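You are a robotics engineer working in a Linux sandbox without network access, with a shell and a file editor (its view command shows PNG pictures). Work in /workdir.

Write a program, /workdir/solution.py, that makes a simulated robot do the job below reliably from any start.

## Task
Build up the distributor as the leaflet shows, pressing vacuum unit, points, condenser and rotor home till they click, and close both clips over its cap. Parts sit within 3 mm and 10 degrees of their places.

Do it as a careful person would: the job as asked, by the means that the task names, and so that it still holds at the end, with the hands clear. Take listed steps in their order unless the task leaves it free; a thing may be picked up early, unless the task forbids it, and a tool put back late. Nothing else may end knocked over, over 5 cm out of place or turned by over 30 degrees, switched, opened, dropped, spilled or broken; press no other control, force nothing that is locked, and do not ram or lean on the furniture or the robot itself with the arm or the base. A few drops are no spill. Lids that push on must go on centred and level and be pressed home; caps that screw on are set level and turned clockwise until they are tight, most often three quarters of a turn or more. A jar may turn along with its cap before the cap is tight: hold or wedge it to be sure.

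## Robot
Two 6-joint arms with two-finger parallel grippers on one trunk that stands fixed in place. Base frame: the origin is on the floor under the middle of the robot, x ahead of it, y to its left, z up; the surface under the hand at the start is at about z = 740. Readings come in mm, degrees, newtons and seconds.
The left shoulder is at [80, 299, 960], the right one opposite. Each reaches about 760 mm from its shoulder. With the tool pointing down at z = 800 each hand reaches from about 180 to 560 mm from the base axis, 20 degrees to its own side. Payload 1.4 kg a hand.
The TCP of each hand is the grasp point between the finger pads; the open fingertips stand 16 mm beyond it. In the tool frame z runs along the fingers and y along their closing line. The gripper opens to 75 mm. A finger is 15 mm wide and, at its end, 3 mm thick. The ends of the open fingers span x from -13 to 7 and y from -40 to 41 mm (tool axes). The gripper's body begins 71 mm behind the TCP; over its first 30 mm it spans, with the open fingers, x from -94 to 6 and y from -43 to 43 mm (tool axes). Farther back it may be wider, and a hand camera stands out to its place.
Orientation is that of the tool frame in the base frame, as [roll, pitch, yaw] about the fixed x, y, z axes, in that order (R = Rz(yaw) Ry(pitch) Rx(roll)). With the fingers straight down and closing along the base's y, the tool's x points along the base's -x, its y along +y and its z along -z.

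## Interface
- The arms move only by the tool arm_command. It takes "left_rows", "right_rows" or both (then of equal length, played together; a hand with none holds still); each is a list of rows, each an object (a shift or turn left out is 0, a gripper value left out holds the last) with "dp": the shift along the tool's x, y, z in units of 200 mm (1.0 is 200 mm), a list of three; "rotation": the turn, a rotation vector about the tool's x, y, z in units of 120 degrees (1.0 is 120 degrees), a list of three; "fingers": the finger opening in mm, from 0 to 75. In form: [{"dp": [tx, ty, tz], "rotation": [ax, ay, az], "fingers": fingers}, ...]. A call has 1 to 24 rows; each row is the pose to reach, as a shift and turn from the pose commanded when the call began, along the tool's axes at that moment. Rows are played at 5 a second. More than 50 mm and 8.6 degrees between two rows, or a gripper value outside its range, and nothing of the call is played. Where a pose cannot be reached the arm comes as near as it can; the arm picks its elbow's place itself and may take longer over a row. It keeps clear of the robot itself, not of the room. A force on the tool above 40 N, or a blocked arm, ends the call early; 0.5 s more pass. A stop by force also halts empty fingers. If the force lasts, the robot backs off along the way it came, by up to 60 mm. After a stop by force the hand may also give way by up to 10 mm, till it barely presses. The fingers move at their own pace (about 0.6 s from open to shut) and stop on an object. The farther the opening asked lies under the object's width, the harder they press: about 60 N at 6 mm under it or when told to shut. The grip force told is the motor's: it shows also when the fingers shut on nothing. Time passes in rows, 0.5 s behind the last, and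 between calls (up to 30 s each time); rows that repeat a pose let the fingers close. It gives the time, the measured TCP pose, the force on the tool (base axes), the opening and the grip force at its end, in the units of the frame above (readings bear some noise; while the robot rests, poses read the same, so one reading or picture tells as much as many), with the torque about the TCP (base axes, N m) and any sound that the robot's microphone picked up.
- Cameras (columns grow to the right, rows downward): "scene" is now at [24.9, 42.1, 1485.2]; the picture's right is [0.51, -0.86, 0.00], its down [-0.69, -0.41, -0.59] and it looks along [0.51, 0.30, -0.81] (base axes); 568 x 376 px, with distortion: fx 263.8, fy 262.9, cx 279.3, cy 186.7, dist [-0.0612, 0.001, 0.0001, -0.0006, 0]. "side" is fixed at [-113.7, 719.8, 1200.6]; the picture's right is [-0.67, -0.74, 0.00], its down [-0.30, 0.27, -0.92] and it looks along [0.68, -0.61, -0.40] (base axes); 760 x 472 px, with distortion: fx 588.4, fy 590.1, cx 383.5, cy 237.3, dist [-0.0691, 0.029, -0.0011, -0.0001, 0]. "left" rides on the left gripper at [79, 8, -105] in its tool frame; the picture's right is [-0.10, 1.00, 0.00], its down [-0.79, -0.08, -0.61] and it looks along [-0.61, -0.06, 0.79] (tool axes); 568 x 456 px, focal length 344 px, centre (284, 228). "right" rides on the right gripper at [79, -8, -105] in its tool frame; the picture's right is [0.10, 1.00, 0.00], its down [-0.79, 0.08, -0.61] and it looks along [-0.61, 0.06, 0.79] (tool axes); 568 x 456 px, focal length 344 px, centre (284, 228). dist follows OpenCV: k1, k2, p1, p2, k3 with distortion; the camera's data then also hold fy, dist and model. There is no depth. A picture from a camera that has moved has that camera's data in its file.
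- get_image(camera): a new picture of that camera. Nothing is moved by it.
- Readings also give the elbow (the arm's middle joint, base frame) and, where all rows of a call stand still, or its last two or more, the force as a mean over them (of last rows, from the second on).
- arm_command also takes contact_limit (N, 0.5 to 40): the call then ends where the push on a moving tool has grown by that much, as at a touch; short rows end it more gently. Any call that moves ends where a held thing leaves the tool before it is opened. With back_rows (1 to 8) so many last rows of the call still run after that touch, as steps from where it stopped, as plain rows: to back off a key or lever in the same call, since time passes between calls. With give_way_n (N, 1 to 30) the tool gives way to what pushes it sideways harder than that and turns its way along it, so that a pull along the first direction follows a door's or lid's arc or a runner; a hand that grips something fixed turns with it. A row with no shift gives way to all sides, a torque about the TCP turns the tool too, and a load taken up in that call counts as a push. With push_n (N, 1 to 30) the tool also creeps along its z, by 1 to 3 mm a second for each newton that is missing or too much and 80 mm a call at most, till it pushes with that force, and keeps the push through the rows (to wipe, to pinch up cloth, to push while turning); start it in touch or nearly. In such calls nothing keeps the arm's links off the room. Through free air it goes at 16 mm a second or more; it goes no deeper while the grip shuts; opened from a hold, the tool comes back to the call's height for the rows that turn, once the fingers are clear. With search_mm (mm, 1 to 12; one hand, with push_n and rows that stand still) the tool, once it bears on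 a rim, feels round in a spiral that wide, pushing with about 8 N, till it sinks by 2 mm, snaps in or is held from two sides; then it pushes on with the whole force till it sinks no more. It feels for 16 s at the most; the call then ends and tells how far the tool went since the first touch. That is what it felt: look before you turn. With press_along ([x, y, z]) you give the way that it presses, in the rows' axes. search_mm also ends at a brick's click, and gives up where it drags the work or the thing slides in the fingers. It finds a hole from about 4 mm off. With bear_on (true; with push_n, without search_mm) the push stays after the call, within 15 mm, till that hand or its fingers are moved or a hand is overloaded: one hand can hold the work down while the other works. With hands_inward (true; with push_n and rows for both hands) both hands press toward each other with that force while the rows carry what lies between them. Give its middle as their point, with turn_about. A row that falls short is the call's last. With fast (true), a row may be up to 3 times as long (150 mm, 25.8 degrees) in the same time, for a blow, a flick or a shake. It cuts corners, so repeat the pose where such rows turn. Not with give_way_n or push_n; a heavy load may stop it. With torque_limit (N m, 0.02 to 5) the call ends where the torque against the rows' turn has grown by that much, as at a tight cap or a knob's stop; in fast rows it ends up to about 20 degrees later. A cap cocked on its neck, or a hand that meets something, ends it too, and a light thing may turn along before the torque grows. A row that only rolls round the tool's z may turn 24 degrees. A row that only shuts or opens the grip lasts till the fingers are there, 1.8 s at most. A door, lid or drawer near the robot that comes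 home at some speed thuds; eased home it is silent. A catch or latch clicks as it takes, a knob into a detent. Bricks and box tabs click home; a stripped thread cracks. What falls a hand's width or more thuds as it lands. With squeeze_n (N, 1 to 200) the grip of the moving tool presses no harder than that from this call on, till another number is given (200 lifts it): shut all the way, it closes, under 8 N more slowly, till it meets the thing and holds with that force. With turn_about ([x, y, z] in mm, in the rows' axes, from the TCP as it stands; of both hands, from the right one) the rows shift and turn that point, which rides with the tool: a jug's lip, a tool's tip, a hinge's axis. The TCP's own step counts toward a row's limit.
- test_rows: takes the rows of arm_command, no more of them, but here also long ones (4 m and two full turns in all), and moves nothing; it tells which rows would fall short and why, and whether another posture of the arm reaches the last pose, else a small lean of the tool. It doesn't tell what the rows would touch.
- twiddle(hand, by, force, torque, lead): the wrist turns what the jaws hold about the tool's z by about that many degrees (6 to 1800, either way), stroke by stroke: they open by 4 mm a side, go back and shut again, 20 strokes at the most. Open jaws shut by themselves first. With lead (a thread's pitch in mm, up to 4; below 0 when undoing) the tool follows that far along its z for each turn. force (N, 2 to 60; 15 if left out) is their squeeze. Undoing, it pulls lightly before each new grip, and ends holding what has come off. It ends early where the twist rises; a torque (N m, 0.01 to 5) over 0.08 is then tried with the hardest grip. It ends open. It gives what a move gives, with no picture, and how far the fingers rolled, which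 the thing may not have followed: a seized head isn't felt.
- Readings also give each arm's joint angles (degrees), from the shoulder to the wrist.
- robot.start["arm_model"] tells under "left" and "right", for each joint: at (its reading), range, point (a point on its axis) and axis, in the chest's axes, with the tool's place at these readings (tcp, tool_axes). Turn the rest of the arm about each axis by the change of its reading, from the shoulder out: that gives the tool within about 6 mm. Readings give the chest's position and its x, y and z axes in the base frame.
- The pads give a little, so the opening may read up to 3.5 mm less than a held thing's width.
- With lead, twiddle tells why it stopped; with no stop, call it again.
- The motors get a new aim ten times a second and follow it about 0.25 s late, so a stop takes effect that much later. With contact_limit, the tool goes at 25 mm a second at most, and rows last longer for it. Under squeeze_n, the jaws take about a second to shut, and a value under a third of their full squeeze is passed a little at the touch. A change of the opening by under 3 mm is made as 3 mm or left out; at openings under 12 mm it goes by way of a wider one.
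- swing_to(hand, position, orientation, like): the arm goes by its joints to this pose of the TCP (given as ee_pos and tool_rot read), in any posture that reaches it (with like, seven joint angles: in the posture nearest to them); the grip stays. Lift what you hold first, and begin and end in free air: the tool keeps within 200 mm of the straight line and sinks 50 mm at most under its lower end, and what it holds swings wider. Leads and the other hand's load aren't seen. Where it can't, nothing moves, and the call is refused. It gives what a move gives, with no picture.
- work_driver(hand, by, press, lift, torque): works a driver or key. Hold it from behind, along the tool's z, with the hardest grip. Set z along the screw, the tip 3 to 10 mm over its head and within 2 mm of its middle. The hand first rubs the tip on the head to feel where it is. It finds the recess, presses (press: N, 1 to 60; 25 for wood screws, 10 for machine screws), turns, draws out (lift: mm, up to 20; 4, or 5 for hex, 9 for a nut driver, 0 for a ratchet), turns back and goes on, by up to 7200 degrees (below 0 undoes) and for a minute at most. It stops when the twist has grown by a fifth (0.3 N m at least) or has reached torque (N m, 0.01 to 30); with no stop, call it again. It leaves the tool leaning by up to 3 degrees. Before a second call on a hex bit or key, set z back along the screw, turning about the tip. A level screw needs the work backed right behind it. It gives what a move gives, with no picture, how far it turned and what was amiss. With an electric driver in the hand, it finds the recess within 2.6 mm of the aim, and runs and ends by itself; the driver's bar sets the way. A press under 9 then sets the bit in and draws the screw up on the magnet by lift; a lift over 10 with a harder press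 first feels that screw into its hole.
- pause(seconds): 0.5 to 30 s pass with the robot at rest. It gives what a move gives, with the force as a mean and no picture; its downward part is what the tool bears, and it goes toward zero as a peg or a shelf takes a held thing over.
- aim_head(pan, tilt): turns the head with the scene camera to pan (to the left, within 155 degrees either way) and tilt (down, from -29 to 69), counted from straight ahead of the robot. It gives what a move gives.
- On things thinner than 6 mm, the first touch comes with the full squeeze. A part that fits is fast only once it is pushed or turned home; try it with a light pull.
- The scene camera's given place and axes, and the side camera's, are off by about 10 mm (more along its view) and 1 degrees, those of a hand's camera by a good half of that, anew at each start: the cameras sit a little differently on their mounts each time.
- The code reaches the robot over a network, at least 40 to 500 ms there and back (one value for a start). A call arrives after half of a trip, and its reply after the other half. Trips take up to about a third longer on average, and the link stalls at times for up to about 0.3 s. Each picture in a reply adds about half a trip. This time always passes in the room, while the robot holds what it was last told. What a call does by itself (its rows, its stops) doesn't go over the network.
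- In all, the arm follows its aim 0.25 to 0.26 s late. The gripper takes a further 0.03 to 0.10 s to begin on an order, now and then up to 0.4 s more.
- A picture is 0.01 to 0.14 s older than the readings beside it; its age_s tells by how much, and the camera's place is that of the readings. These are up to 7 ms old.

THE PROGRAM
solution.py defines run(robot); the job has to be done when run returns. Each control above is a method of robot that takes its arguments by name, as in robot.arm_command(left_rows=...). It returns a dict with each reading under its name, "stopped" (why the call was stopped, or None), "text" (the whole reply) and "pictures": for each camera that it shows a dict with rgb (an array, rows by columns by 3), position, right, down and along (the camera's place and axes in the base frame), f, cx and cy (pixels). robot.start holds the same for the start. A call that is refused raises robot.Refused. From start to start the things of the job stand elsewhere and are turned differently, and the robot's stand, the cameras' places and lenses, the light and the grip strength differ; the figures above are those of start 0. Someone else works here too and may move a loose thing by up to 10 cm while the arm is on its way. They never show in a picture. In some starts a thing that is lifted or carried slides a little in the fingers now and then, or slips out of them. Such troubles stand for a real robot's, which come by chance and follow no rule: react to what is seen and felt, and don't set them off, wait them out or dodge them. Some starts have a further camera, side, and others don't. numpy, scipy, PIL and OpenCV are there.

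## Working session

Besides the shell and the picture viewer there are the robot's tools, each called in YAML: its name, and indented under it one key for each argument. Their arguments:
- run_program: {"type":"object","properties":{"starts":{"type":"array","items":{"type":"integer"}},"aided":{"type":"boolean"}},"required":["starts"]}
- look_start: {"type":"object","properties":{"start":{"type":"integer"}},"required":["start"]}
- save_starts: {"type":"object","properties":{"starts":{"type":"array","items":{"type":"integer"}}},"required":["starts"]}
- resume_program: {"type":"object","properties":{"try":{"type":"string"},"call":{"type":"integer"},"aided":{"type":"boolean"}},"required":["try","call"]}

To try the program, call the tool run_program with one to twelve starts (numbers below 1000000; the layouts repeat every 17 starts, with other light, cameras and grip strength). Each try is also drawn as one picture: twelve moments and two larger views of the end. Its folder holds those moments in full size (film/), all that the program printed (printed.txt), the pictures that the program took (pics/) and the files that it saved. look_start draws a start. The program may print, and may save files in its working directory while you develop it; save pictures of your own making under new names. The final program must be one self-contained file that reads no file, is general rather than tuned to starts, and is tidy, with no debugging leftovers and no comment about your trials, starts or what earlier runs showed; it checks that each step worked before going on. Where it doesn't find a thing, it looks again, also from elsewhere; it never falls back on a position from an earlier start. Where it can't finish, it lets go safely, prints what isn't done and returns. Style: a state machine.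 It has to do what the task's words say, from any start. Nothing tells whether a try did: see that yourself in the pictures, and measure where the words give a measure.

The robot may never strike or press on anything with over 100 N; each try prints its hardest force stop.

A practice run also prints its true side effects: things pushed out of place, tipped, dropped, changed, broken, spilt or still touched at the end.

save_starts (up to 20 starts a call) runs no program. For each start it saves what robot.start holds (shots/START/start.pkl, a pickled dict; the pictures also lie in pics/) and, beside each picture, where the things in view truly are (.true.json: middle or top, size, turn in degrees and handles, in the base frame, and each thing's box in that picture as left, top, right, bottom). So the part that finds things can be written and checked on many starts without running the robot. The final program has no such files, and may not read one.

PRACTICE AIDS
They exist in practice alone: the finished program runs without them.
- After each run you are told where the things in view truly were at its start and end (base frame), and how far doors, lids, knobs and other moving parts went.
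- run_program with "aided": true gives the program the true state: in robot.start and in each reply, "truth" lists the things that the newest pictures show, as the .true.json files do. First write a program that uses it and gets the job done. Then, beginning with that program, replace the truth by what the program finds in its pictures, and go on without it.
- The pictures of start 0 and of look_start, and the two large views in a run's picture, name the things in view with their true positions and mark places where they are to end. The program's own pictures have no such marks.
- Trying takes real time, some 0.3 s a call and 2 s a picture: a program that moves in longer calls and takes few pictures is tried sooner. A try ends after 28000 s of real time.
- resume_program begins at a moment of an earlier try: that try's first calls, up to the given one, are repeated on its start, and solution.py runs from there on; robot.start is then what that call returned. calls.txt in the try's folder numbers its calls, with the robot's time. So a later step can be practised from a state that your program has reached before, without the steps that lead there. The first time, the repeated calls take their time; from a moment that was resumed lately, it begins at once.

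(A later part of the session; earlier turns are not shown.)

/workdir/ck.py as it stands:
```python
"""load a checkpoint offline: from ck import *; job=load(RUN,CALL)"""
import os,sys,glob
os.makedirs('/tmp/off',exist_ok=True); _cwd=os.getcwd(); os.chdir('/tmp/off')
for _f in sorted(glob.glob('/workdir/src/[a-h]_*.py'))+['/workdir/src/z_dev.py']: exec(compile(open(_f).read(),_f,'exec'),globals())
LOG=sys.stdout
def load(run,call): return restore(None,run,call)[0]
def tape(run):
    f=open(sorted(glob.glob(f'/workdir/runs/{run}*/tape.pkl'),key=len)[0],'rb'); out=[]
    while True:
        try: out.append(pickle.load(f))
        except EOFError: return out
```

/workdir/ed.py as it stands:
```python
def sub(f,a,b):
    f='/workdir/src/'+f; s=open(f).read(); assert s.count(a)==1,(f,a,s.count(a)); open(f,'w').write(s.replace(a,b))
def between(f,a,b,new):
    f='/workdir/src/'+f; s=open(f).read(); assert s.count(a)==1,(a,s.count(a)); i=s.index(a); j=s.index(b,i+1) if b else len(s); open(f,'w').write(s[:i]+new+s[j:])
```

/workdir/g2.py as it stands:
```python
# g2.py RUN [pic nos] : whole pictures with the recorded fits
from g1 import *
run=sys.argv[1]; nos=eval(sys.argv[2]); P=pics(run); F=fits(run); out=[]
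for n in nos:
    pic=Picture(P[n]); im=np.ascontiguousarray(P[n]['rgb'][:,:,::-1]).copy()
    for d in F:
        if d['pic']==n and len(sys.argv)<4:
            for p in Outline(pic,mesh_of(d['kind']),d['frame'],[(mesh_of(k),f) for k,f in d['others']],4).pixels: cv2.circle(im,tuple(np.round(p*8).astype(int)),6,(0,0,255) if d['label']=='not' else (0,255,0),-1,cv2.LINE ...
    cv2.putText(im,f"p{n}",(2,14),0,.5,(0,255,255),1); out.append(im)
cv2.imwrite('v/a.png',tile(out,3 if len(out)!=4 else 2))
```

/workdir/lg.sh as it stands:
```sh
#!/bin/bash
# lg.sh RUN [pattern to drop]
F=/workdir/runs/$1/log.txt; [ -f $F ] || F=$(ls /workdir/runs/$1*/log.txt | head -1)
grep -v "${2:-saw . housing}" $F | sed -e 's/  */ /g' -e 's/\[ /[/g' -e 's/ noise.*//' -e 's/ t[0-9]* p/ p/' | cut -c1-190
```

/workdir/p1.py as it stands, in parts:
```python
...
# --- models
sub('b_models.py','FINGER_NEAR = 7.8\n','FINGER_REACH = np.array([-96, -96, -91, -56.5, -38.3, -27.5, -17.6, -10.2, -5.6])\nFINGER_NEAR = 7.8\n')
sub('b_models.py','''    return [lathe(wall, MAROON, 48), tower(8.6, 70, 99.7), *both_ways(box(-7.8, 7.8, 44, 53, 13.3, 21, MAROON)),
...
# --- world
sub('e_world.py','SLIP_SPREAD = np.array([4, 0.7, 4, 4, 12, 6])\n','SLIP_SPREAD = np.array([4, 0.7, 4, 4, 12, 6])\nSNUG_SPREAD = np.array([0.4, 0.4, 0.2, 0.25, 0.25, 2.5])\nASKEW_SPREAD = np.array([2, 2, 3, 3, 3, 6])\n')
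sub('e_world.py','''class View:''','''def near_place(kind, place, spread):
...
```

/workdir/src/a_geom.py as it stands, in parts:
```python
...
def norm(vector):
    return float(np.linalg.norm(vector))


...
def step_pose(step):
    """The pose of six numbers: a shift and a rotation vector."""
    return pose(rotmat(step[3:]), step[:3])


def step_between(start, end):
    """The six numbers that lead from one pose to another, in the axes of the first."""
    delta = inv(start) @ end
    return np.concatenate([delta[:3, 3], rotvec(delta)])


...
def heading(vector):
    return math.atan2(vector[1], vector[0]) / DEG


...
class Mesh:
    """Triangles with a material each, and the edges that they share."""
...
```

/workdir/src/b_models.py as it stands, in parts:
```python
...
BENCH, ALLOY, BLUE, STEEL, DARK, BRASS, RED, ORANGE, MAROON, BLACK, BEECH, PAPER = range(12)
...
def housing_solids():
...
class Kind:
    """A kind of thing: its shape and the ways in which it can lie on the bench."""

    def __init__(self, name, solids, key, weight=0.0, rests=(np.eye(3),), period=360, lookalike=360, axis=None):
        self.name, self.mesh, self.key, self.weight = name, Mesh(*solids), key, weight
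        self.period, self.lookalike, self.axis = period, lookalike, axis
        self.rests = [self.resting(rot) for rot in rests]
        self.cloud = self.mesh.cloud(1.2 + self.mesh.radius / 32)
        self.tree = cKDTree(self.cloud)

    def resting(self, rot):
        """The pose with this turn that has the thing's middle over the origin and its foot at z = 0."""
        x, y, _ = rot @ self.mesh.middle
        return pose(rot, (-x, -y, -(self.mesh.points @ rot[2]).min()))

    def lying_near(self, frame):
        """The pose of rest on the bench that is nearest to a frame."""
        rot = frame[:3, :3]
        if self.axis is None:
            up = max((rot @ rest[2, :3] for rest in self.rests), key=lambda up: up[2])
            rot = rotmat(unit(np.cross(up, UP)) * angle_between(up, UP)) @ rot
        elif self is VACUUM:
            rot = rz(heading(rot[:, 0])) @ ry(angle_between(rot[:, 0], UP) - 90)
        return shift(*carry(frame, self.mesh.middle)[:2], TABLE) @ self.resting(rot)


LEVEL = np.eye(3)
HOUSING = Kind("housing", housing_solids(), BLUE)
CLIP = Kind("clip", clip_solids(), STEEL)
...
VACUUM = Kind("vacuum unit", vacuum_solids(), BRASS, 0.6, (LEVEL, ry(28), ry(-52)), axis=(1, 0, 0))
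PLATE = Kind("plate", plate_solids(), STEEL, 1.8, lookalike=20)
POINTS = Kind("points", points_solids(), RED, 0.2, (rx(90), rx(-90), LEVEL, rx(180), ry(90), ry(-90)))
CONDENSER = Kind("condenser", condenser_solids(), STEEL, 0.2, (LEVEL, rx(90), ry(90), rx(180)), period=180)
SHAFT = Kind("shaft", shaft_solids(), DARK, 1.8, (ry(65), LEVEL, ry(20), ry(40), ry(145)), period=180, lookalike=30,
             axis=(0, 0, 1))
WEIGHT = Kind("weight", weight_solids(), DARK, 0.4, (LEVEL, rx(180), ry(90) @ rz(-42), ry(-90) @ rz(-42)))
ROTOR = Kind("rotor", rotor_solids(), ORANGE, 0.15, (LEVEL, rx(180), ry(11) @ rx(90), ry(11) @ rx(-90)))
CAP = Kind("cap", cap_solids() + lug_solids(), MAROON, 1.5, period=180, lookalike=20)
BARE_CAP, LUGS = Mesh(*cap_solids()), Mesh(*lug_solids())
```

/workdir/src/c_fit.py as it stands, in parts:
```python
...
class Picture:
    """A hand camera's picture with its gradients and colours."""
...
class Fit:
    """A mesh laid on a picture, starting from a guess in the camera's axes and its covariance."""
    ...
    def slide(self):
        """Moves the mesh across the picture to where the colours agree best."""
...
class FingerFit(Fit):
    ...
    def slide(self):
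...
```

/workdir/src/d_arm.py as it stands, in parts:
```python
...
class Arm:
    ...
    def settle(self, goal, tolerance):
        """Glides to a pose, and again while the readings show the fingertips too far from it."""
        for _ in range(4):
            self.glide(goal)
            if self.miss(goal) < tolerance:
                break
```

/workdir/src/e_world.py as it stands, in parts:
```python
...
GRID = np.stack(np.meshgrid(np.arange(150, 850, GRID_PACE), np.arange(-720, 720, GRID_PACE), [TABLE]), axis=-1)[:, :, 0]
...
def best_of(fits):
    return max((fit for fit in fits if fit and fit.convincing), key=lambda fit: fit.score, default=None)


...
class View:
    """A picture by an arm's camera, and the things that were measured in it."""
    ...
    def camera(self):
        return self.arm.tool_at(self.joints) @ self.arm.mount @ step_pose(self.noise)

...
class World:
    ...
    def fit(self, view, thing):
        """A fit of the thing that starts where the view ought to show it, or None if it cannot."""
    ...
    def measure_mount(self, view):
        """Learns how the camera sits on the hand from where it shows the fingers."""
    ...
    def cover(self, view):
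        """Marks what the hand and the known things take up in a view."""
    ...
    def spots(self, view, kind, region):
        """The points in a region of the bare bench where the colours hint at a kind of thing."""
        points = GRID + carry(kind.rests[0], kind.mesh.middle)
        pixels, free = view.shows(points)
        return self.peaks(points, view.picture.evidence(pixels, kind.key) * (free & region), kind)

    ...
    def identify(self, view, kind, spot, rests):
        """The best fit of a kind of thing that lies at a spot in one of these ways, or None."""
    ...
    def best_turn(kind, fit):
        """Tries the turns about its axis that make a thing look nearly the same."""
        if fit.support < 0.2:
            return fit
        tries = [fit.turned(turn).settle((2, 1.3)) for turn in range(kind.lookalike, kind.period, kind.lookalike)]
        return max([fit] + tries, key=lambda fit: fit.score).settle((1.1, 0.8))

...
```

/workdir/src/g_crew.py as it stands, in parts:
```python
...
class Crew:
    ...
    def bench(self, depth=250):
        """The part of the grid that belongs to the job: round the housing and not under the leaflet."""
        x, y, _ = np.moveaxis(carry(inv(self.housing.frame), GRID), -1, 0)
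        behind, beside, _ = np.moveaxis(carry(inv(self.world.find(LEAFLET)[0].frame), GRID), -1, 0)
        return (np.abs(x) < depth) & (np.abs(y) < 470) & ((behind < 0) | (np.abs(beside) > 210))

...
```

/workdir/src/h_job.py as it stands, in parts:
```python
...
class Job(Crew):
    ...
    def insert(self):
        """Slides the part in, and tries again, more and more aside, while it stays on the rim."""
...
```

```bash
cd /workdir && ./lg.sh 053_start116 XXX | awk '{c=substr($1,2)+0; if (c<135) print}' | grep -v "glide" | cut -c1-170 | head -90
```

```text
[0 p0] STATE start 
[11 p3] saw r housing 0.38 0.62 0.97 at [484.59 -307.85 782. ] miss [-0.41 1.06 -5.17 1.45 0.56 0. ]
[13 p4] saw r housing 0.37 0.61 1.00 at [480.97 -307.4 782. ] miss [2.64 -5.13 -0.77 -0.87 -2.54 -1.39]
[16 p5] saw r housing 0.34 0.61 1.00 at [481.43 -307.42 782. ] miss [0.1 -0.48 0.17 -0.82 -0.04 0.25]
[19 p6] saw r housing 0.38 0.61 1.00 at [481.68 -307.15 782. ] miss [0.52 1.61 0.79 0.23 -0.07 0.02]
[22 p7] saw r housing 0.35 0.62 1.00 at [481.66 -307.76 782. ] miss [1.43 -0.69 0.09 -0.1 0.1 -0.08]
[26 p8] saw l housing 0.53 0.68 1.00 at [470.04 -309.06 782. ] miss [-4.09 13.51 -21.26 2.36 2.2 10.61]
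[28 p9] saw l housing 0.52 0.72 1.00 at [470.22 -302.54 782. ] miss [-1.03 7.28 -15.99 -0.3 3.47 0.59]
[30 p10] saw l housing 0.52 0.70 1.00 at [469.64 -301.57 782. ] miss [0.06 -0.44 1.42 0.11 -0.54 0.19]
[32 p11] saw l housing 0.52 0.74 1.00 at [469.71 -302.01 782. ] miss [0.43 -1.16 0.38 -0.14 0.08 -0.09]
[32 p11] saw r vacuum unit 0.48 0.73 1.00 at [401.55 -142.63 762.77] miss [0. -0. 0.08 0.75 0. -0. ]
[32 p11] saw r block 0.60 0.17 0.98 at [446.92 -476.43 760.01] miss [0. -0.02 -0.37 -0.06 -0. 0. ]
[32 p11] saw r points 0.57 0.57 1.00 at [371.35 -65.2 747. ] miss [0. 0.1 0. 0.02 0. -0. ]
[32 p11] saw r condenser 0.49 0.49 1.00 at [504.85 -166.71 748.45] miss [0.02 0.01 1.38 0.1 -0.14 0. ]
[32 p11] saw r cap 0.38 0.76 1.00 at [360.86 -516.84 789.87] miss [-0. 0.21 1.19 0.24 0. 0. ]
[32 p11] saw r plate 0.59 0.78 0.79 at [616.23 -74.67 748.97] miss [0.02 0.03 -1.09 0.2 -0.11 -0. ]
[32 p11] saw r rotor 0.53 0.79 1.00 at [540.77 -229.8 748.95] miss [0.01 -0. 0.21 -0. -0.04 0. ]
[32 p11] saw l weight 0.62 0.71 1.00 at [209.09 -428.36 744.29] miss [0. 0.01 -0.58 0.07 -0.01 0. ]
[32 p11] saw l shaft 0.44 0.51 1.00 at [269.62 -290.14 763.22] miss [-0.29 0.01 0.14 0. 0. 0. ]
[37 p12] saw r cap 0.49 0.73 1.00 at [361.59 -520.62 789.78] miss [-3.95 13. -0.93 0.73 -0.01 0.29]
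[37 p12] saw r weight 0.67 0.77 1.00 at [235.16 -470.68 744.3 ] miss [-0. -0. 0.06 -0.02 0.02 0. ]
[37 p12] STATE choose 
[37 p12] STATE approach vacuum unit right tilt 25/24 w45.6 cost 1.8 final True firm True shoved False from [401.4 -142.11 763.09] to [449.81 -278.52 794.04]
[40 p13] saw r vacuum unit 0.48 0.66 1.00 at [405.63 -144.86 762.31] miss [0. 0. -0.23 -0.13 -0. 0. ]
[40 p13] STATE grip 
[42 p14] saw r vacuum unit 0.42 0.60 1.00 at [405.33 -144.34 762.64] miss [-0.82 0.41 0.41 -0.29 0.23 0.08]
[50 p15] held vacuum unit 0.42 0.75 1.00 vs prior [0.46 0.36 -1.48 -0.18 0.35 -0.82] open 44.5
[50 p15] STATE convey 
[50 p15] STATE line_up vacuum unit right tilt 24/24 w45.6 cost 2.4 final True firm True shoved False from [405.33 -144.34 762.64] to [449.81 -278.52 794.04]
[52 p16] held vacuum unit 0.43 0.66 1.00 vs prior [0.83 0.4 -1.99 0.23 -0.38 -1.09] open 44.5
[52 p16] saw r housing 0.30 0.29 0.38 at [469.71 -302.01 782. ] miss [0.8 -1.5 0.3 -0.06 0.35 0.12]
[52 p16] SIGHT miss [-38.5 0.93 -0.3 ] rot [-0.6 -0.7 -0.2] F [0.3 0.7 0.5] truth [([431.0, -227.0, 793.0], -147.0, 91)]
[54 p17] held vacuum unit 0.41 0.52 1.00 vs prior [0.85 0.43 -1.97 0.37 -0.31 -1.2 ] open 44.5
[54 p17] NOT SEEN housing 0.29 0.18 0.39
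[54 p17] SIGHT miss [-21.28 -0.86 -2.65] rot [-0.5 0.4 0.1] F [1. 1.1 -0.1] truth [([440.0, -242.0, 791.0], -147.0, 89)]
[54 p17] STATE insert 
[58 p17] wiggle [-15.1 -0.7 -2.7] -> [-14.3 -0.6 -1.7] F [0. 4.1 -0.9]
[59 p18] held vacuum unit 0.41 0.49 1.00 vs prior [0.87 0.41 -1.98 -0.03 -0.18 -1.13] open 44.5
[59 p18] NOT SEEN housing 0.28 0.13 0.41
[59 p18] SIGHT miss [-14.38 -0.55 -1.76] rot [-0.3 1.8 0.9] F [0. 4.1 -0.9] truth [([443.0, -247.0, 792.0], -146.0, 88)]
[60 p18] push 0 miss [-0.9 1.3 -2. ] F [-0.7 0. 0.3] clicks 0
[65 p18] wiggle [-15. -0.7 -3.5] -> [-14.4 -0.3 -2.1] F [1.5 4.4 -1.1]
[66 p19] held vacuum unit 0.41 0.52 1.00 vs prior [0.9 0.42 -1.98 0.37 -0.19 -1.16] open 44.5
[66 p19] NOT SEEN housing 0.28 0.13 0.42
[66 p19] SIGHT miss [-14.44 -0.39 -2.11] rot [-0.7 1.8 0.7] F [1.5 4.4 -1.1] truth [([443.0, -247.0, 792.0], -146.0, 88)]
[67 p19] push 0 miss [-1.7 0.4 -3.2] F [2.9 0.2 -1. ] clicks 0
[75 p19] wiggle [-15.1 -2.8 -1.5] -> [-14.4 -1.8 -1.8] F [1. 3.5 -0.5]
[76 p20] held vacuum unit 0.40 0.52 1.00 vs prior [0.92 0.4 -2.02 -0.05 -0.31 -0.99] open 44.5
[76 p20] NOT SEEN housing 0.29 0.17 0.41
[76 p20] SIGHT miss [-14.39 -1.81 -1.71] rot [-0.3 1.5 0.7] F [1. 3.5 -0.5] truth [([442.0, -247.0, 792.0], -146.0, 88)]
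[77 p20] push 0 miss [-1.8 0.1 -1.7] F [-0.4 0.1 -1. ] clicks 0
[84 p20] wiggle [-14.9 -1.1 -2.6] -> [-14.2 -1.1 -1.9] F [-2.2 3.2 0.1]
[85 p21] held vacuum unit 0.41 0.49 1.00 vs prior [0.89 0.4 -1.93 -0.29 -0.21 -0.96] open 44.5
[85 p21] NOT SEEN housing 0.28 0.13 0.42
[85 p21] SIGHT miss [-14.11 -1.06 -2.08] rot [-0.1 1.7 0.9] F [-2.2 3.2 0.1] truth [([442.0, -247.0, 792.0], -146.0, 88)]
[86 p21] push 0 miss [-1.2 1. -1.9] F [-1.1 0.5 -1.1] clicks 0
[93 p21] wiggle [-14.8 0.6 -1.2] -> [-14.2 0.6 -1.4] F [-0.2 4.6 -0.8]
[94 p22] held vacuum unit 0.41 0.54 1.00 vs prior [0.91 0.43 -1.97 0.35 -0.32 -1.12] open 44.5
[94 p22] NOT SEEN housing 0.31 0.17 0.42
[94 p22] SIGHT miss [-14.21 0.52 -1.31] rot [-1.4 1.3 0.6] F [-0.2 4.6 -0.8] truth [([444.0, -246.0, 792.0], -146.0, 88)]
[95 p22] push 0 miss [-1.7 0.6 -3.7] F [1. -0.1 0. ] clicks 0
[103 p22] wiggle [-14.7 -3.9 -1.6] -> [-13.8 -4.4 -1.1] F [-0.2 3.9 0.5]
[104 p23] held vacuum unit 0.41 0.48 1.00 vs prior [0.99 0.4 -2.11 0.34 -0.36 -1.13] open 44.5
[104 p23] NOT SEEN housing 0.30 0.17 0.40
[104 p23] SIGHT miss [-13.9 -4.38 -0.97] rot [-0.9 1.6 0.5] F [-0.2 3.9 0.5] truth [([440.0, -249.0, 792.0], -146.0, 88)]
[105 p23] push 0 miss [-3.2 -1.6 -1.4] F [1.1 1.7 -1. ] clicks 0
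[113 p23] wiggle [-14.9 -1. -3.3] -> [-14.3 -0.7 -2.3] F [0.8 3.3 -0.7]
[114 p24] held vacuum unit 0.41 0.50 1.00 vs prior [0.91 0.43 -1.94 0.41 -0.27 -1.15] open 44.5
[114 p24] NOT SEEN housing 0.29 0.14 0.41
[114 p24] SIGHT miss [-14.18 -0.73 -2.47] rot [-0.7 1.4 0.9] F [0.8 3.3 -0.7] truth [([443.0, -247.0, 791.0], -146.0, 88)]
[115 p24] push 0 miss [-2.5 -0.3 -3.9] F [-0.6 0.2 0.3] clicks 0
[123 p24] wiggle [-14.9 0.8 0.5] -> [-14.1 0.9 1.2] F [-1.5 4.5 0.3]
[124 p25] held vacuum unit 0.41 0.55 1.00 vs prior [0.89 0.42 -1.92 -0.31 -0.15 -0.93] open 44.5
[124 p25] NOT SEEN housing 0.30 0.24 0.43
[124 p25] SIGHT miss [-14.06 0.96 1.15] rot [0.3 1.5 1.1] F [-1.5 4.5 0.3] truth [([444.0, -246.0, 795.0], -146.0, 88)]
[125 p25] push 0 miss [-0.1 1.5 0.4] F [1.2 -0.3 -0.9] clicks 0
[133 p25] wiggle [-14.8 -2.4 -1.2] -> [-14.4 -2.2 -1.1] F [1.3 3.8 -1.2]
[134 p26] held vacuum unit 0.41 0.54 1.00 vs prior [0.97 0.38 -2.05 0. -0.34 -0.86] open 44.5
[134 p26] NOT SEEN housing 0.32 0.20 0.42
[134 p26] SIGHT miss [-14.49 -2.36 -0.91] rot [-0.6 1.1 0.6] F [1.3 3.8 -1.2] truth [([441.0, -248.0, 792.0], -146.0, 89)]
```

```bash
cd /workdir && OMP_NUM_THREADS=1 python g2.py 053_start116 "[3,4,5,7,8,17]"
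```

```text
(no output)
```

View /workdir/v/a.png

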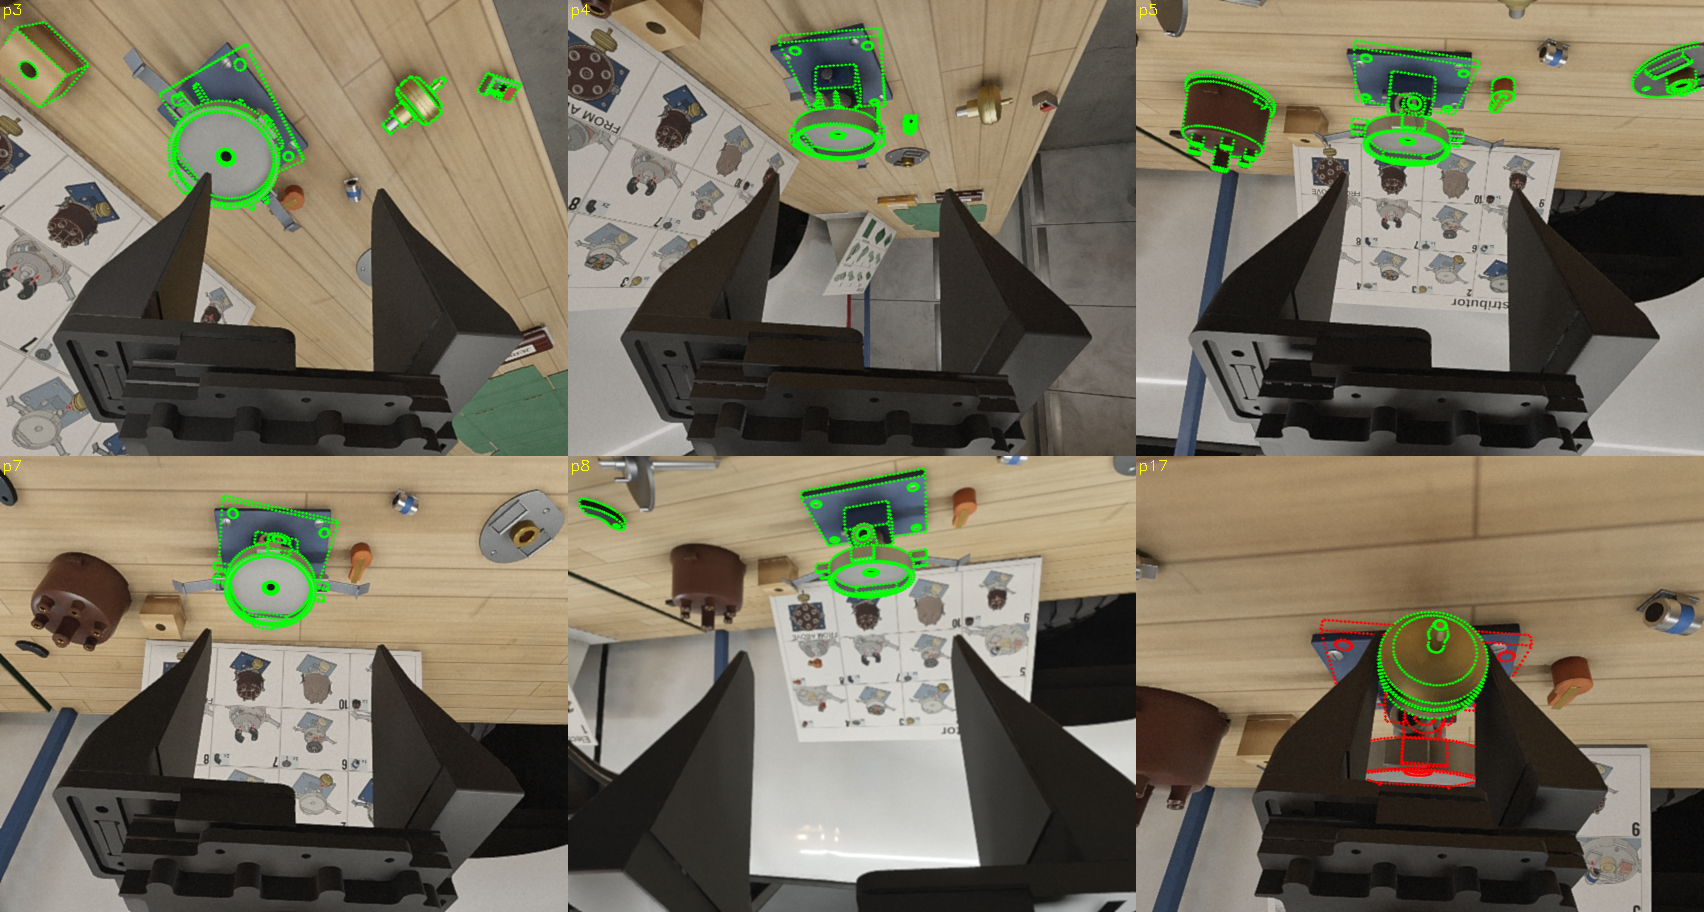

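```bash
cd /workdir && cat > /tmp/e.py <<'E'
import sys; sys.path.insert(0,'/workdir')
from ed import *
sub('b_models.py','''    """A kind of thing: its shape and the ways in which it can lie on the bench."""

    def __init__(self, name, solids, key, weight=0.0, rests=(np.eye(3),), period=360, lookalike=360, axis=None):
        self.name, self.mesh, self.key, self.weight = name, Mesh(*solids), key, weight
        self.period, self.lookalike, self.axis = period, lookalike, axis
''','''    """A kind of thing: its shape, the ways in which it can lie, and the turns in which it looks much the same."""

    def __init__(self, name, solids, key, weight=0.0, rests=(np.eye(3),), period=360, alike=(), axis=None):
        self.name, self.mesh, self.key, self.weight = name, Mesh(*solids), key, weight
        self.period, self.alike, self.axis = period, alike, axis
''')
sub('b_models.py','''housing_solids(), BLUE)''','''housing_solids(), BLUE, alike=range(-25, 26, 5))''')
sub('b_models.py','''1.8, lookalike=20)''','''1.8, alike=range(12, 360, 12))''')
sub('b_models.py','''period=180, lookalike=30,
             axis=(0, 0, 1))''','''period=180,
             alike=range(30, 180, 30), axis=(0, 0, 1))''')
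sub('b_models.py','''period=180, lookalike=20)''','''period=180, alike=range(20, 180, 20))''')
sub('e_world.py','''for turn in range(kind.lookalike, kind.period, kind.lookalike)]''','''for turn in kind.alike]''')
E
python /tmp/e.py; cat > t61.py <<'E'
# housing identification on the first pictures of all recorded runs, with a fresh world
from ck import *
import time,re
os.chdir('/workdir'); LOG=open('/dev/null','w'); globals()['LOG']=LOG
import ck; ck.LOG=LOG; ck.shot=lambda *a,**k:None
dirs=sorted(glob.glob('runs/04[0-48]_*')+glob.glob('runs/05[03]_*'))[int(sys.argv[1])::2]
for d in dirs:
    f=open(d+'/tape.pkl','rb'); _,_,st=pickle.load(f); job=Job(type('R',(),dict(start=st))); out=[]; n=0
    s=int(d.split('start')[1])%17; yaw=-45 if s in (3,14) else 0
    ahead = (GRID[..., 0] > 320) & (np.linalg.norm(GRID[..., :2], axis=2) < 680)
    while len(out)<5 and n<12:
        name,k,r=pickle.load(f)
        if name!='get_image': job.link.readings=r; continue
        n+=1; arm=job.arms[k['camera']=='right']; v=View(arm,Picture(r['pictures'][k['camera']]))
        if len(job.world.mounts[arm])<5: job.world.measure_mount(v)
        job.world.cover(v); fit=best_of(job.world.identify(v,HOUSING,p,HOUSING.rests) for p in job.world.spots(v,HOUSING,ahead))
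        if fit: out.append(f"{k['camera'][0]}{fit.support:.2f}/{heading((v.camera@fit.frame)[:3,0])-yaw:+.0f}")
    print(d[5:],' '.join(out),flush=True)
E
(OMP_NUM_THREADS=1 python t61.py 0 > /tmp/h0.txt 2>&1 &  OMP_NUM_THREADS=1 python t61.py 1 > /tmp/h1.txt 2>&1; wait); cat /tmp/h0.txt /tmp/h1.txt | sort
```

```text
040_start11 l0.61/-2 r0.41/+1 r0.55/-1
040_start12 l0.54/+1 l0.39/-0
040_start3 r0.51/-1 l0.54/-2 l0.52/-2 l0.54/-2 l0.53/-2
040_start9 l0.44/-2 r0.49/+1 r0.47/+1
041_start22 l0.57/+1
041_start24 l0.59/-2 r0.39/-3 r0.44/-1
041_start25 l0.53/+2 r0.65/-2 r0.57/-2
041_start26 l0.44/-2 l0.57/-0
041_start30 l0.52/-0 r0.50/+1
041_start31 r0.57/+4
041_start32 l0.50/+4 r0.55/-2 r0.40/-2 r0.58/-1 r0.54/-1
041_start33 l0.57/+2 r0.58/+0 r0.54/+1 r0.57/+0 r0.57/-0
042_start17 l0.51/+0 r0.57/-3
042_start18 l0.60/+4 r0.58/-2 r0.56/-1
042_start19 l0.51/-0 l0.53/-1 l0.53/-0 l0.52/+0 l0.53/-1
042_start21 l0.38/-0
042_start23 l0.60/+4 l0.41/+4
042_start27 l0.55/+0 r0.58/-1 r0.37/-0 r0.61/-1 r0.59/-2
042_start37 r0.54/-1 l0.60/-2 l0.59/-2 l0.58/-2 l0.58/-2
042_start48 l0.47/-4 l0.57/-2
043_start19 
044_start44 l0.61/+1 r0.55/-1 r0.58/-0 r0.55/-1
044_start51 l0.57/+0 r0.45/-2
044_start52 l0.61/+5 r0.58/-2
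044_start54 r0.51/-1 l0.52/-2 l0.51/-2 l0.50/-2 l0.49/-1
044_start58 l0.53/-2 r0.40/-0
044_start65 l0.44/-4 r0.55/+4 r0.58/+4
048_start38 l0.52/-0 l0.52/-0 l0.54/-0 r0.58/+3 r0.60/+4
048_start42 l0.41/-1 r0.51/-1 r0.50/-2
048_start47 l0.37/-1 l0.53/-0 r0.56/+1 r0.55/+1
048_start51 l0.58/+0 r0.57/-3
050_start100 l0.42/+4 r0.56/-2 r0.40/-2 r0.59/-1 r0.54/-1
050_start101 l0.53/+2 r0.58/+0 r0.42/-1 r0.57/-0 r0.57/-0
050_start102 l0.55/+0 r0.57/-3 r0.47/-3
050_start103 l0.58/+4 r0.40/-4 r0.41/-4 r0.60/-2
050_start104 l0.54/-0 r0.56/+4
050_start105 r0.50/-0 l0.59/-2 l0.59/-2 l0.57/-2 l0.57/-2
050_start106 l0.51/+0 r0.59/+5 r0.58/+3 r0.61/+4 r0.60/+5
050_start107 l0.59/+1 l0.41/-1 r0.46/+2
050_start108 l0.60/+4
050_start109 l0.51/-1 r0.43/-1 l0.41/-3
050_start110 l0.58/+2
050_start111 l0.55/-0 r0.39/+2 r0.49/+0
053_start112 l0.55/+1 l0.55/+1 r0.55/-1 r0.43/-1 r0.58/-0
053_start113 l0.58/-3 r0.45/+1
053_start114 l0.52/+1 l0.41/+0
053_start115 l0.46/-1 r0.41/-1
053_start116 r0.57/+4 r0.41/+1 r0.57/+4 r0.56/+4
053_start117 l0.42/+4 r0.54/-1 r0.37/-1 r0.52/-1
```

```bash
cd /workdir && for d in runs/04[0-48]_* runs/05[03]_*; do echo -n "$(basename $d) "; grep "housing" $d/log.txt | grep "saw\|NOT SEEN" | head -10 | awk '{ if ($4=="saw") printf "%s%s ", $5, $7; else printf "X%s ", $7}'; echo; done
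```

```text
040_start11 l0.61 l0.65 l0.59 l0.65 l0.62 r0.55 r0.55 r0.57 r0.56 r0.56 
040_start12 l0.43 l0.60 l0.57 l0.56 l0.59 r0.39 r0.64 r0.64 r0.60 l0.60 
040_start3 r0.51 r0.58 r0.57 r0.52 r0.52 l0.54 l0.52 l0.53 l0.53 r0.58 
040_start9 l0.44 l0.62 l0.60 l0.59 l0.63 r0.49 r0.48 r0.47 r0.44 l0.57 
041_start22 l0.57 l0.57 l0.62 l0.61 l0.57 r0.52 r0.52 r0.53 r0.52 r0.52 
041_start24 l0.59 l0.61 l0.61 l0.62 l0.61 r0.58 r0.56 r0.59 r0.59 l0.57 
041_start25 l0.53 l0.51 l0.55 l0.55 l0.57 r0.60 r0.63 r0.64 r0.65 r0.57 
041_start26 l0.57 l0.58 l0.62 l0.58 l0.62 r0.55 r0.54 r0.56 r0.50 l0.59 
041_start30 l0.52 l0.54 l0.57 l0.61 l0.61 r0.52 r0.52 r0.51 r0.50 r0.54 
041_start31 r0.42 r0.49 r0.45 r0.44 r0.47 l0.60 l0.58 l0.60 l0.58 r0.40 
041_start32 l0.43 l0.44 l0.54 l0.63 l0.62 r0.55 r0.53 r0.58 r0.54 l0.58 
041_start33 l0.57 l0.60 l0.54 l0.60 l0.56 r0.58 r0.54 r0.57 r0.58 l0.56 
042_start17 l0.51 l0.58 l0.50 l0.55 l0.53 r0.57 r0.55 r0.57 r0.56 l0.56 
042_start18 l0.60 l0.64 l0.58 l0.62 l0.60 r0.57 r0.55 r0.58 r0.57 l0.60 
042_start19 l0.51 l0.55 l0.53 l0.53 l0.53 r0.57 r0.56 r0.60 r0.60 l0.55 
042_start21 l0.41 l0.60 l0.60 l0.58 l0.58 r0.53 r0.58 r0.54 r0.53 l0.56 
042_start23 l0.60 l0.63 l0.62 l0.61 l0.65 r0.58 r0.56 r0.60 r0.59 r0.59 
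042_start27 l0.40 l0.56 l0.56 l0.57 l0.56 r0.58 r0.57 r0.61 r0.59 l0.65 
042_start37 r0.54 r0.50 r0.51 r0.56 r0.57 l0.60 l0.59 l0.58 l0.58 r0.48 
042_start48 l0.41 X0.29 l0.48 l0.56 l0.54 l0.56 r0.60 r0.61 r0.55 r0.60 
043_start19 r0.60 r0.58 r0.58 r0.58 r0.53 r0.63 r0.62 r0.62 r0.60 r0.60 
044_start44 l0.52 l0.60 l0.61 l0.59 l0.64 r0.55 r0.54 r0.57 r0.55 l0.60 
044_start51 l0.57 l0.59 l0.58 l0.66 l0.57 r0.57 r0.57 r0.60 r0.59 l0.64 
044_start52 l0.61 l0.65 l0.62 l0.67 l0.62 r0.56 r0.55 r0.56 r0.58 l0.48 
044_start54 r0.39 r0.57 r0.57 r0.57 r0.58 l0.52 l0.51 l0.50 l0.49 r0.50 
044_start58 l0.53 l0.60 l0.53 l0.57 l0.54 r0.53 r0.53 r0.54 r0.54 l0.57 
044_start65 r0.58 r0.64 r0.63 r0.56 r0.63 l0.59 l0.58 l0.56 l0.58 r0.59 
048_start38 l0.38 l0.50 l0.51 l0.54 l0.54 r0.59 r0.58 r0.60 r0.60 l0.49 
048_start42 l0.41 l0.61 l0.60 l0.60 l0.60 r0.51 r0.56 r0.50 r0.56 r0.52 
048_start47 l0.53 l0.54 l0.58 l0.62 l0.58 r0.56 r0.54 r0.56 r0.55 r0.60 
048_start51 l0.58 l0.59 l0.59 l0.66 l0.57 r0.58 r0.57 r0.60 r0.58 l0.64 
050_start100 l0.42 l0.42 l0.53 l0.60 l0.57 r0.56 r0.53 r0.59 r0.54 l0.54 
050_start101 l0.53 l0.61 l0.49 l0.56 l0.53 r0.58 r0.55 r0.57 r0.57 l0.50 
050_start102 l0.55 l0.62 l0.55 l0.63 l0.58 r0.57 r0.57 r0.60 r0.58 l0.60 
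050_start103 l0.58 l0.65 l0.56 l0.64 l0.59 r0.58 r0.56 r0.58 r0.60 l0.53 
050_start104 l0.54 l0.59 l0.57 l0.58 l0.57 r0.54 r0.57 r0.58 r0.57 l0.59 
050_start105 r0.39 r0.56 r0.56 r0.57 r0.56 l0.59 l0.59 l0.57 l0.57 r0.48 
050_start106 l0.51 l0.59 l0.58 l0.56 l0.56 r0.59 r0.58 r0.61 r0.60 l0.63 
050_start107 l0.59 l0.58 l0.62 l0.60 l0.66 r0.59 r0.57 r0.60 r0.59 r0.57 
050_start108 l0.60 l0.63 l0.61 l0.62 l0.66 r0.59 r0.56 r0.60 r0.59 r0.58 
050_start109 l0.46 l0.55 l0.50 l0.54 l0.52 r0.56 r0.55 r0.57 r0.56 l0.52 
050_start110 l0.58 l0.65 l0.64 l0.61 l0.60 r0.56 r0.59 r0.59 r0.61 l0.62 
050_start111 l0.55 l0.56 l0.59 l0.57 l0.61 r0.52 r0.53 r0.49 r0.46 l0.57 
053_start112 l0.55 l0.57 l0.54 l0.58 l0.54 r0.55 r0.54 r0.57 r0.55 l0.55 
053_start113 l0.58 l0.65 l0.58 l0.65 l0.60 r0.60 r0.56 r0.59 r0.59 l0.58 
053_start114 l0.51 l0.59 l0.57 l0.55 l0.56 r0.55 r0.58 r0.58 r0.58 l0.49 
053_start115 l0.38 l0.63 l0.62 l0.64 l0.64 r0.56 r0.56 r0.57 r0.56 r0.59 
053_start116 r0.38 r0.37 r0.34 r0.38 r0.35 l0.53 l0.52 l0.52 l0.52 r0.30 
053_start117 l0.40 l0.43 l0.53 l0.58 l0.60 r0.54 r0.56 r0.51 r0.52 l0.54 
```

```bash
cd /workdir && cat > t62.py <<'E'
from ck import *
import time,re,copy
os.chdir('/workdir'); LOG=open('/dev/null','w'); globals()['LOG']=LOG
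import ck; ck.LOG=LOG; ck.shot=lambda *a,**k:None
dirs=sorted(glob.glob('runs/04[0-2]_*')+glob.glob('runs/05[03]_*'))[int(sys.argv[1])::2]
HOUSING.alike=()
def from_(fit,step):
    f=Fit(fit.picture,fit.mesh,fit.guess,fit.doubt,fit.others); f.frame=fit.frame@step_pose(step); return f
for d in dirs:
    f=open(d+'/tape.pkl','rb'); _,_,st=pickle.load(f); job=Job(type('R',(),dict(start=st))); out=[]; n=0
    ahead = (GRID[..., 0] > 320) & (np.linalg.norm(GRID[..., :2], axis=2) < 680)
    while n<10:
        name,k,r=pickle.load(f)
        if name!='get_image': job.link.readings=r; continue
        n+=1; arm=job.arms[k['camera']=='right']; v=View(arm,Picture(r['pictures'][k['camera']]))
        if len(job.world.mounts[arm])<5: job.world.measure_mount(v)
        job.world.cover(v); fits=[x for x in (job.world.identify(v,HOUSING,p,HOUSING.rests) for p in job.world.spots(v,HOUSING,ahead)) if x]
        fit=max(fits,key=lambda f:f.score,default=None)
        if fit and 0.25<fit.support<0.47 and fit.shown>0.7 and fit.score>0.55:
            a=from_(fit,np.zeros(6)).settle((6,4,3,2,1.3,1.1,.8)); a2=from_(fit,np.zeros(6)).settle((10,8,6,5,4,3,2,1.3,1.1,.8))
            rng=np.random.default_rng(0); t=time.time()
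            bs=[from_(fit,rng.multivariate_normal(np.zeros(6),fit.doubt/2)).slide().settle((4,3,2,1.3,1.1,.8)) for _ in range(12)]
            b=max(bs,key=lambda f:f.score)
            print(d[5:],n,f'{fit.support:.2f} wide {a.support:.2f} {a2.support:.2f} rand {b.support:.2f} n={sum(x.support>b.support-.03 for x in bs)} {time.time()-t:.1f}s',step_between(fit.frame,b.frame).round(1),flush=True)
E
(OMP_NUM_THREADS=1 python t62.py 0 > /tmp/h0.txt 2>&1 &  OMP_NUM_THREADS=1 python t62.py 1 > /tmp/h1.txt 2>&1; wait); cat /tmp/h0.txt /tmp/h1.txt | sort | sed 's/  */ /g'
```

```text
040_start11 10 0.29 wide 0.56 0.56 rand 0.56 n=1 0.9s [ -4.5 15.5 -13. -3.8 7.7 9.3]
040_start11 7 0.38 wide 0.55 0.55 rand 0.56 n=7 0.8s [ 4.7 6.1 -14.7 -1.8 3. -0.1]
040_start12 2 0.41 wide 0.54 0.54 rand 0.54 n=8 0.8s [ 2.6 -4.6 -14.6 2.3 1.5 0. ]
040_start12 6 0.31 wide 0.60 0.59 rand 0.60 n=4 0.9s [-5.1 0.1 -5.4 6.1 2.3 0.1]
040_start9 1 0.38 wide 0.60 0.60 rand 0.60 n=4 0.9s [ 9.2 5.4 -18.2 2. 3. 1.6]
040_start9 6 0.38 wide 0.49 0.49 rand 0.49 n=10 0.9s [ 1.5 3.6 -2.5 0.9 0.6 3.7]
040_start9 8 0.35 wide 0.47 0.47 rand 0.47 n=8 0.7s [-1. 15.1 -6. 0.3 1.4 -1.1]
041_start22 10 0.30 wide 0.52 0.52 rand 0.52 n=3 1.0s [ -0.1 9.3 -11. -7.1 5.5 3.7]
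041_start24 7 0.38 wide 0.58 0.58 rand 0.58 n=9 0.8s [ 7.1 14.8 -14.9 1.1 1.2 2.4]
041_start24 9 0.32 wide 0.59 0.59 rand 0.59 n=11 0.9s [ 17.3 1.7 -23.6 -3. 2.3 0.5]
041_start25 10 0.32 wide 0.46 0.46 rand 0.61 n=1 0.9s [ 1.4 6.5 -4.5 2.3 2.4 -20.1]
041_start26 1 0.43 wide 0.60 0.60 rand 0.60 n=7 0.9s [ 6.6 3.1 -12.5 1.4 2.1 1. ]
041_start31 3 0.40 wide 0.57 0.57 rand 0.57 n=6 0.9s [ -0.4 0.1 0.1 0.1 0.3 -13.5]
041_start32 1 0.43 wide 0.61 0.61 rand 0.61 n=6 1.0s [ 5.8 -2.9 -12.7 -1.4 1.9 -0.9]
041_start32 7 0.33 wide 0.53 0.53 rand 0.53 n=9 0.8s [-5.3 15.1 -6.2 0.7 1. 5.1]
041_start33 8 0.39 wide 0.54 0.54 rand 0.54 n=8 0.8s [ 2.4 15.9 -6.3 0.7 0.2 1.1]
041_start33 9 0.47 wide 0.58 0.58 rand 0.58 n=12 0.8s [ 1.6 0.6 -2.8 -0.4 1.4 -0.4]
042_start17 9 0.42 wide 0.57 0.57 rand 0.57 n=12 0.9s [ 7.7 1. -12.6 -1.6 2.1 -1.1]
042_start18 10 0.38 wide 0.57 0.57 rand 0.57 n=11 0.9s [ 8.6 2.4 -11.7 -1.7 3.8 -1.4]
042_start19 5 0.42 wide 0.52 0.52 rand 0.52 n=9 0.9s [ -0.3 -11.3 -5.1 -2.3 0.1 0.4]
042_start21 1 0.37 wide 0.55 0.55 rand 0.55 n=8 1.0s [ 4.1 -1.7 -15.8 1.3 4.5 0.4]
042_start21 6 0.27 wide 0.53 0.53 rand 0.53 n=3 1.1s [ 0.6 2.9 -4.1 -3.3 2.4 0.4]
042_start21 7 0.31 wide 0.42 0.58 rand 0.58 n=4 1.0s [-0.1 6.5 -1.3 -3.1 0.2 0.1]
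042_start27 1 0.40 wide 0.55 0.55 rand 0.55 n=11 0.9s [ 4.4 -3.5 -9. -0.9 1.3 -0.6]
042_start27 7 0.34 wide 0.57 0.57 rand 0.57 n=6 0.9s [-0.8 2.4 -4.9 -8.9 -1.5 2.2]
042_start37 7 0.28 wide 0.44 0.44 rand 0.57 n=1 1.0s [ 1.6 3.9 -9. -6.2 -0.2 -15.5]
042_start48 2 0.45 wide 0.57 0.57 rand 0.57 n=7 0.8s [ 16.7 -5.7 -17.1 1.9 3.7 1.7]
042_start48 3 0.39 wide 0.57 0.57 rand 0.57 n=12 1.2s [ 8.1 5.4 -10.7 1. 2.5 1.2]
050_start100 1 0.42 wide 0.57 0.57 rand 0.57 n=7 1.0s [ 5.7 -2.6 -12.2 -1.4 1.8 -0.9]
050_start100 7 0.37 wide 0.53 0.53 rand 0.53 n=7 1.0s [-1.4 16.4 -6.6 0.4 1.1 1. ]
050_start100 8 0.37 wide 0.59 0.59 rand 0.59 n=11 1.2s [-34.4 5.7 18.5 1.7 -1.2 1.8]
050_start101 10 0.42 wide 0.57 0.57 rand 0.57 n=12 1.0s [ 4.2 1.2 -5.5 -0.8 1.9 -0.7]
050_start101 8 0.42 wide 0.55 0.55 rand 0.55 n=7 1.0s [ 2.9 13.6 -5.6 0.4 -0.6 2.4]
050_start102 7 0.37 wide 0.57 0.57 rand 0.57 n=5 1.2s [ 8.3 6.8 -16.2 -3.7 0.5 0.3]
050_start102 9 0.43 wide 0.60 0.60 rand 0.60 n=12 1.2s [ 7.9 1.1 -13.1 -1.8 2.2 -1. ]
050_start103 10 0.45 wide 0.60 0.60 rand 0.60 n=10 1.1s [ 6.6 1.2 -10.9 -1.3 1.9 -0.8]
050_start103 7 0.32 wide 0.58 0.58 rand 0.58 n=8 1.0s [ 5.9 20.8 -16.2 2.1 3.1 1.2]
050_start103 8 0.31 wide 0.56 0.56 rand 0.56 n=4 1.1s [ 5.9 23. -8.7 1.5 -0.2 10.9]
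050_start106 2 0.42 wide 0.51 0.51 rand 0.51 n=9 1.1s [ 2.9 -2.1 -9.4 1.3 1. 0.1]
050_start106 4 0.32 wide 0.58 0.58 rand 0.58 n=2 1.3s [ 2.4 -1.1 -13.2 -0.3 3.8 0.1]
050_start106 5 0.32 wide 0.56 0.56 rand 0.56 n=2 1.2s [ 1.2 -0.5 -12. 0.7 3.8 0.5]
050_start106 7 0.40 wide 0.59 0.59 rand 0.59 n=5 1.1s [-0.3 3.8 -3.1 1.5 0.7 6.1]
050_start107 9 0.37 wide 0.60 0.60 rand 0.60 n=10 1.1s [ 12.8 1.2 -23. -3. 3.8 -1.1]
050_start109 9 0.36 wide 0.57 0.57 rand 0.57 n=11 0.9s [ 8.9 1.3 -15.4 -1.9 2.6 -1.1]
050_start110 7 0.26 wide 0.39 0.56 rand 0.56 n=3 1.1s [ 0.4 7.6 -7.3 -1.2 5.6 -4.9]
050_start111 1 0.34 wide 0.59 0.59 rand 0.59 n=3 1.1s [ 10.8 6.7 -23. 2.3 3.7 1.2]
050_start111 7 0.34 wide 0.52 0.52 rand 0.52 n=8 1.2s [ 7.1 6.6 -15.3 -1.9 2.2 -1.3]
050_start111 9 0.36 wide 0.49 0.49 rand 0.49 n=9 1.1s [-1.4 16.1 -6.7 0.2 1.2 -0.5]
053_start113 7 0.37 wide 0.60 0.60 rand 0.60 n=11 1.1s [ 9. 11.5 -18.6 -1.5 1.7 1.8]
053_start114 6 0.40 wide 0.56 0.56 rand 0.56 n=10 1.1s [ 0.3 0.5 -6.8 4.6 4.2 0.9]
053_start115 1 0.39 wide 0.60 0.60 rand 0.60 n=6 1.1s [-0.4 0.5 -1.8 2.6 2.8 1.2]
053_start115 10 0.30 wide 0.57 0.57 rand 0.57 n=5 1.1s [ 0. -0.3 -5.6 -4.8 7.3 1.6]
053_start115 5 0.33 wide 0.64 0.64 rand 0.64 n=6 1.1s [-0.4 0.1 0.4 4.7 0.4 0.5]
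053_start115 8 0.35 wide 0.57 0.57 rand 0.57 n=10 1.1s [ 2.9 28.1 -12. 1.9 2.5 0.7]
053_start116 4 0.39 wide 0.54 0.54 rand 0.54 n=9 1.1s [ 4.1 15. -6.4 0.3 -0.6 2. ]
053_start116 6 0.35 wide 0.57 0.57 rand 0.57 n=5 1.0s [ 0.6 6.8 -8.1 -0.7 -0.4 -13.5]
053_start116 7 0.39 wide 0.56 0.56 rand 0.56 n=12 1.0s [-3.4 0.4 10.5 -0.8 0.6 -2.7]
053_start117 1 0.40 wide 0.57 0.57 rand 0.57 n=7 1.1s [ 5.8 -3.1 -12.5 -1.4 1.9 -0.9]
053_start117 8 0.35 wide 0.51 0.51 rand 0.51 n=8 1.0s [-1.3 17.6 -6.2 1.1 0.9 -0.6]
```

```bash
cd /workdir && ./lg.sh 053_start112 XXX | awk '{c=substr($1,2)+0; if (c<80) print}' | grep  "plate" | cut -c1-170; ./lg.sh 053_start117 XXX | awk '{c=substr($1,2)+0; if (c<166) print}' | grep  "plate" | cut -c1-170;  ./lg.sh 053_start117 XXX | awk '{c=substr($1,2)+0; if (c>140 && c<154) print}' | cut -c1-170
```

```text
[28 p10] saw l plate 0.55 0.88 1.00 at [546.46 441.71 748.99] miss [0. -0.02 -0.31 -0.11 -0.02 0. ]
[64 p16] STATE approach plate left tilt 0/0 w23.2 cost 0.9 final True firm True shoved False from [544.76 441.72 748.99] to [504.34 74.69 813.99]
[68 p17] saw l plate 0.57 0.73 1.00 at [545.98 442.33 748.91] miss [0.06 -0.02 -0.82 -0.11 -0.36 -0. ]
[70 p18] NOT SEEN plate 0.05 -0.30 0.93
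[70 p18] SETBACK grip the plate is not between the fingers
[72 p18] STATE approach plate left tilt 0/0 w23.2 cost 2.9 final True firm True shoved False from [545.98 442.33 748.91] to [504.34 74.69 813.99]
[74 p19] saw l plate 0.56 0.83 0.71 at [485.46 484.68 748.99] miss [0. -0.02 -0.04 -0.12 -0.01 -0. ]
[74 p19] STATE approach plate left tilt 0/0 w23.2 cost 1.5 final True firm True shoved False from [485.46 484.68 748.99] to [504.34 74.69 813.99]
[77 p20] saw l plate 0.59 0.82 1.00 at [485.71 486.48 748.92] miss [-0. -0.07 -0.66 -0.44 0.01 0. ]
[79 p21] saw l plate 0.57 0.79 0.96 at [485.54 486.89 748.9 ] miss [-0.41 -0.8 -0.32 -0.39 -0.05 -0.14]
[31 p10] saw l plate 0.57 0.84 1.00 at [398.41 504.29 748.94] miss [0. 0.03 -1.39 0.17 -0.03 -0. ]
[131 p30] STATE approach plate left tilt 10/10 w23.2 cost 0.2 final True firm True shoved False from [399.42 512.04 749. ] to [502.56 127. 814. ]
[137 p31] saw l plate 0.58 0.85 1.00 at [400.08 512.85 748.98] miss [0.01 0.01 -0.16 0.09 -0.05 -0. ]
[139 p32] NOT SEEN plate 0.10 -0.22 0.94
[139 p32] SETBACK grip the plate is not between the fingers
[141 p32] STATE approach plate left tilt 10/10 w23.2 cost 0.8 final True firm True shoved False from [400.08 512.85 748.98] to [502.56 127. 814.01]
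[143 p33] saw l plate 0.58 0.82 1.00 at [451.68 540.2 749.02] miss [0.03 0.01 0.15 0.08 -0.21 -0. ]
[143 p33] STATE approach plate left tilt 10/10 w23.2 cost 0.8 final True firm True shoved False from [451.68 540.2 749.02] to [502.56 127. 814. ]
[145 p34] saw l plate 0.60 0.83 1.00 at [450.9 540.05 748.96] miss [0.03 0.04 -0.26 0.27 -0.16 0. ]
[147 p35] saw l plate 0.57 0.76 0.96 at [450.72 540.58 748.94] miss [0.99 -0.14 -0.08 0.07 -0.25 0.15]
[153 p35] SETBACK grip the fingers did not close on the plate as they should
[155 p35] STATE approach plate left tilt 10/10 w23.2 cost 0.8 final True firm True shoved False from [450.72 540.58 748.94] to [502.56 127. 814.01]
[157 p36] saw l plate 0.57 0.85 1.00 at [449.42 539.1 749. ] miss [0.03 0.02 0.02 0.11 -0.18 0. ]
[159 p37] saw l plate 0.54 0.76 0.98 at [449.32 539.07 748.94] miss [0.13 0.33 -0.47 0.06 -0.1 0.6 ]
[141 p32] glide [1.2 0.3 -0.5] lag [-0.3 -0.6 -0.6 0.9 -0.3 -0.4]
[141 p32] STATE choose 
[141 p32] STATE approach plate left tilt 10/10 w23.2 cost 0.8 final True firm True shoved False from [400.08 512.85 748.98] to [502.56 127. 814.01]
[143 p33] saw l plate 0.58 0.82 1.00 at [451.68 540.2 749.02] miss [0.03 0.01 0.15 0.08 -0.21 -0. ]
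[143 p33] STATE choose 
[143 p33] STATE approach plate left tilt 10/10 w23.2 cost 0.8 final True firm True shoved False from [451.68 540.2 749.02] to [502.56 127. 814. ]
[145 p34] saw l plate 0.60 0.83 1.00 at [450.9 540.05 748.96] miss [0.03 0.04 -0.26 0.27 -0.16 0. ]
[145 p34] STATE grip 
[146 p34] glide [-0.2 0.3 -0.8] lag [-0.3 0.8 -0.1 0.1 0.1 0.1]
[147 p35] saw l plate 0.57 0.76 0.96 at [450.72 540.58 748.94] miss [0.99 -0.14 -0.08 0.07 -0.25 0.15]
[148 p35] glide [-1.1 0.3 0.6] lag [-0.2 0.7 0.3 -0.5 0.3 -0.2]
[149 p35] glide [0.9 0.9 1.5] lag [-0.2 0.5 0.8 -1.1 0.1 -0.3]
[150 p35] glide [3.8 2.5 2. ] lag [-0.2 -0.7 0.7 -0.8 -0.3 -0.2]
[151 p35] glide [1.1 2.2 1. ] lag [-0.1 -0.6 0.2 0.5 0.1 0. ]
[152 p35] glide [0.5 0.4 -1.2] lag [0.4 0.5 0.3 0.5 -0.2 -0. ]
[153 p35] SETBACK grip the fingers did not close on the plate as they should
[153 p35] STATE recover 
```

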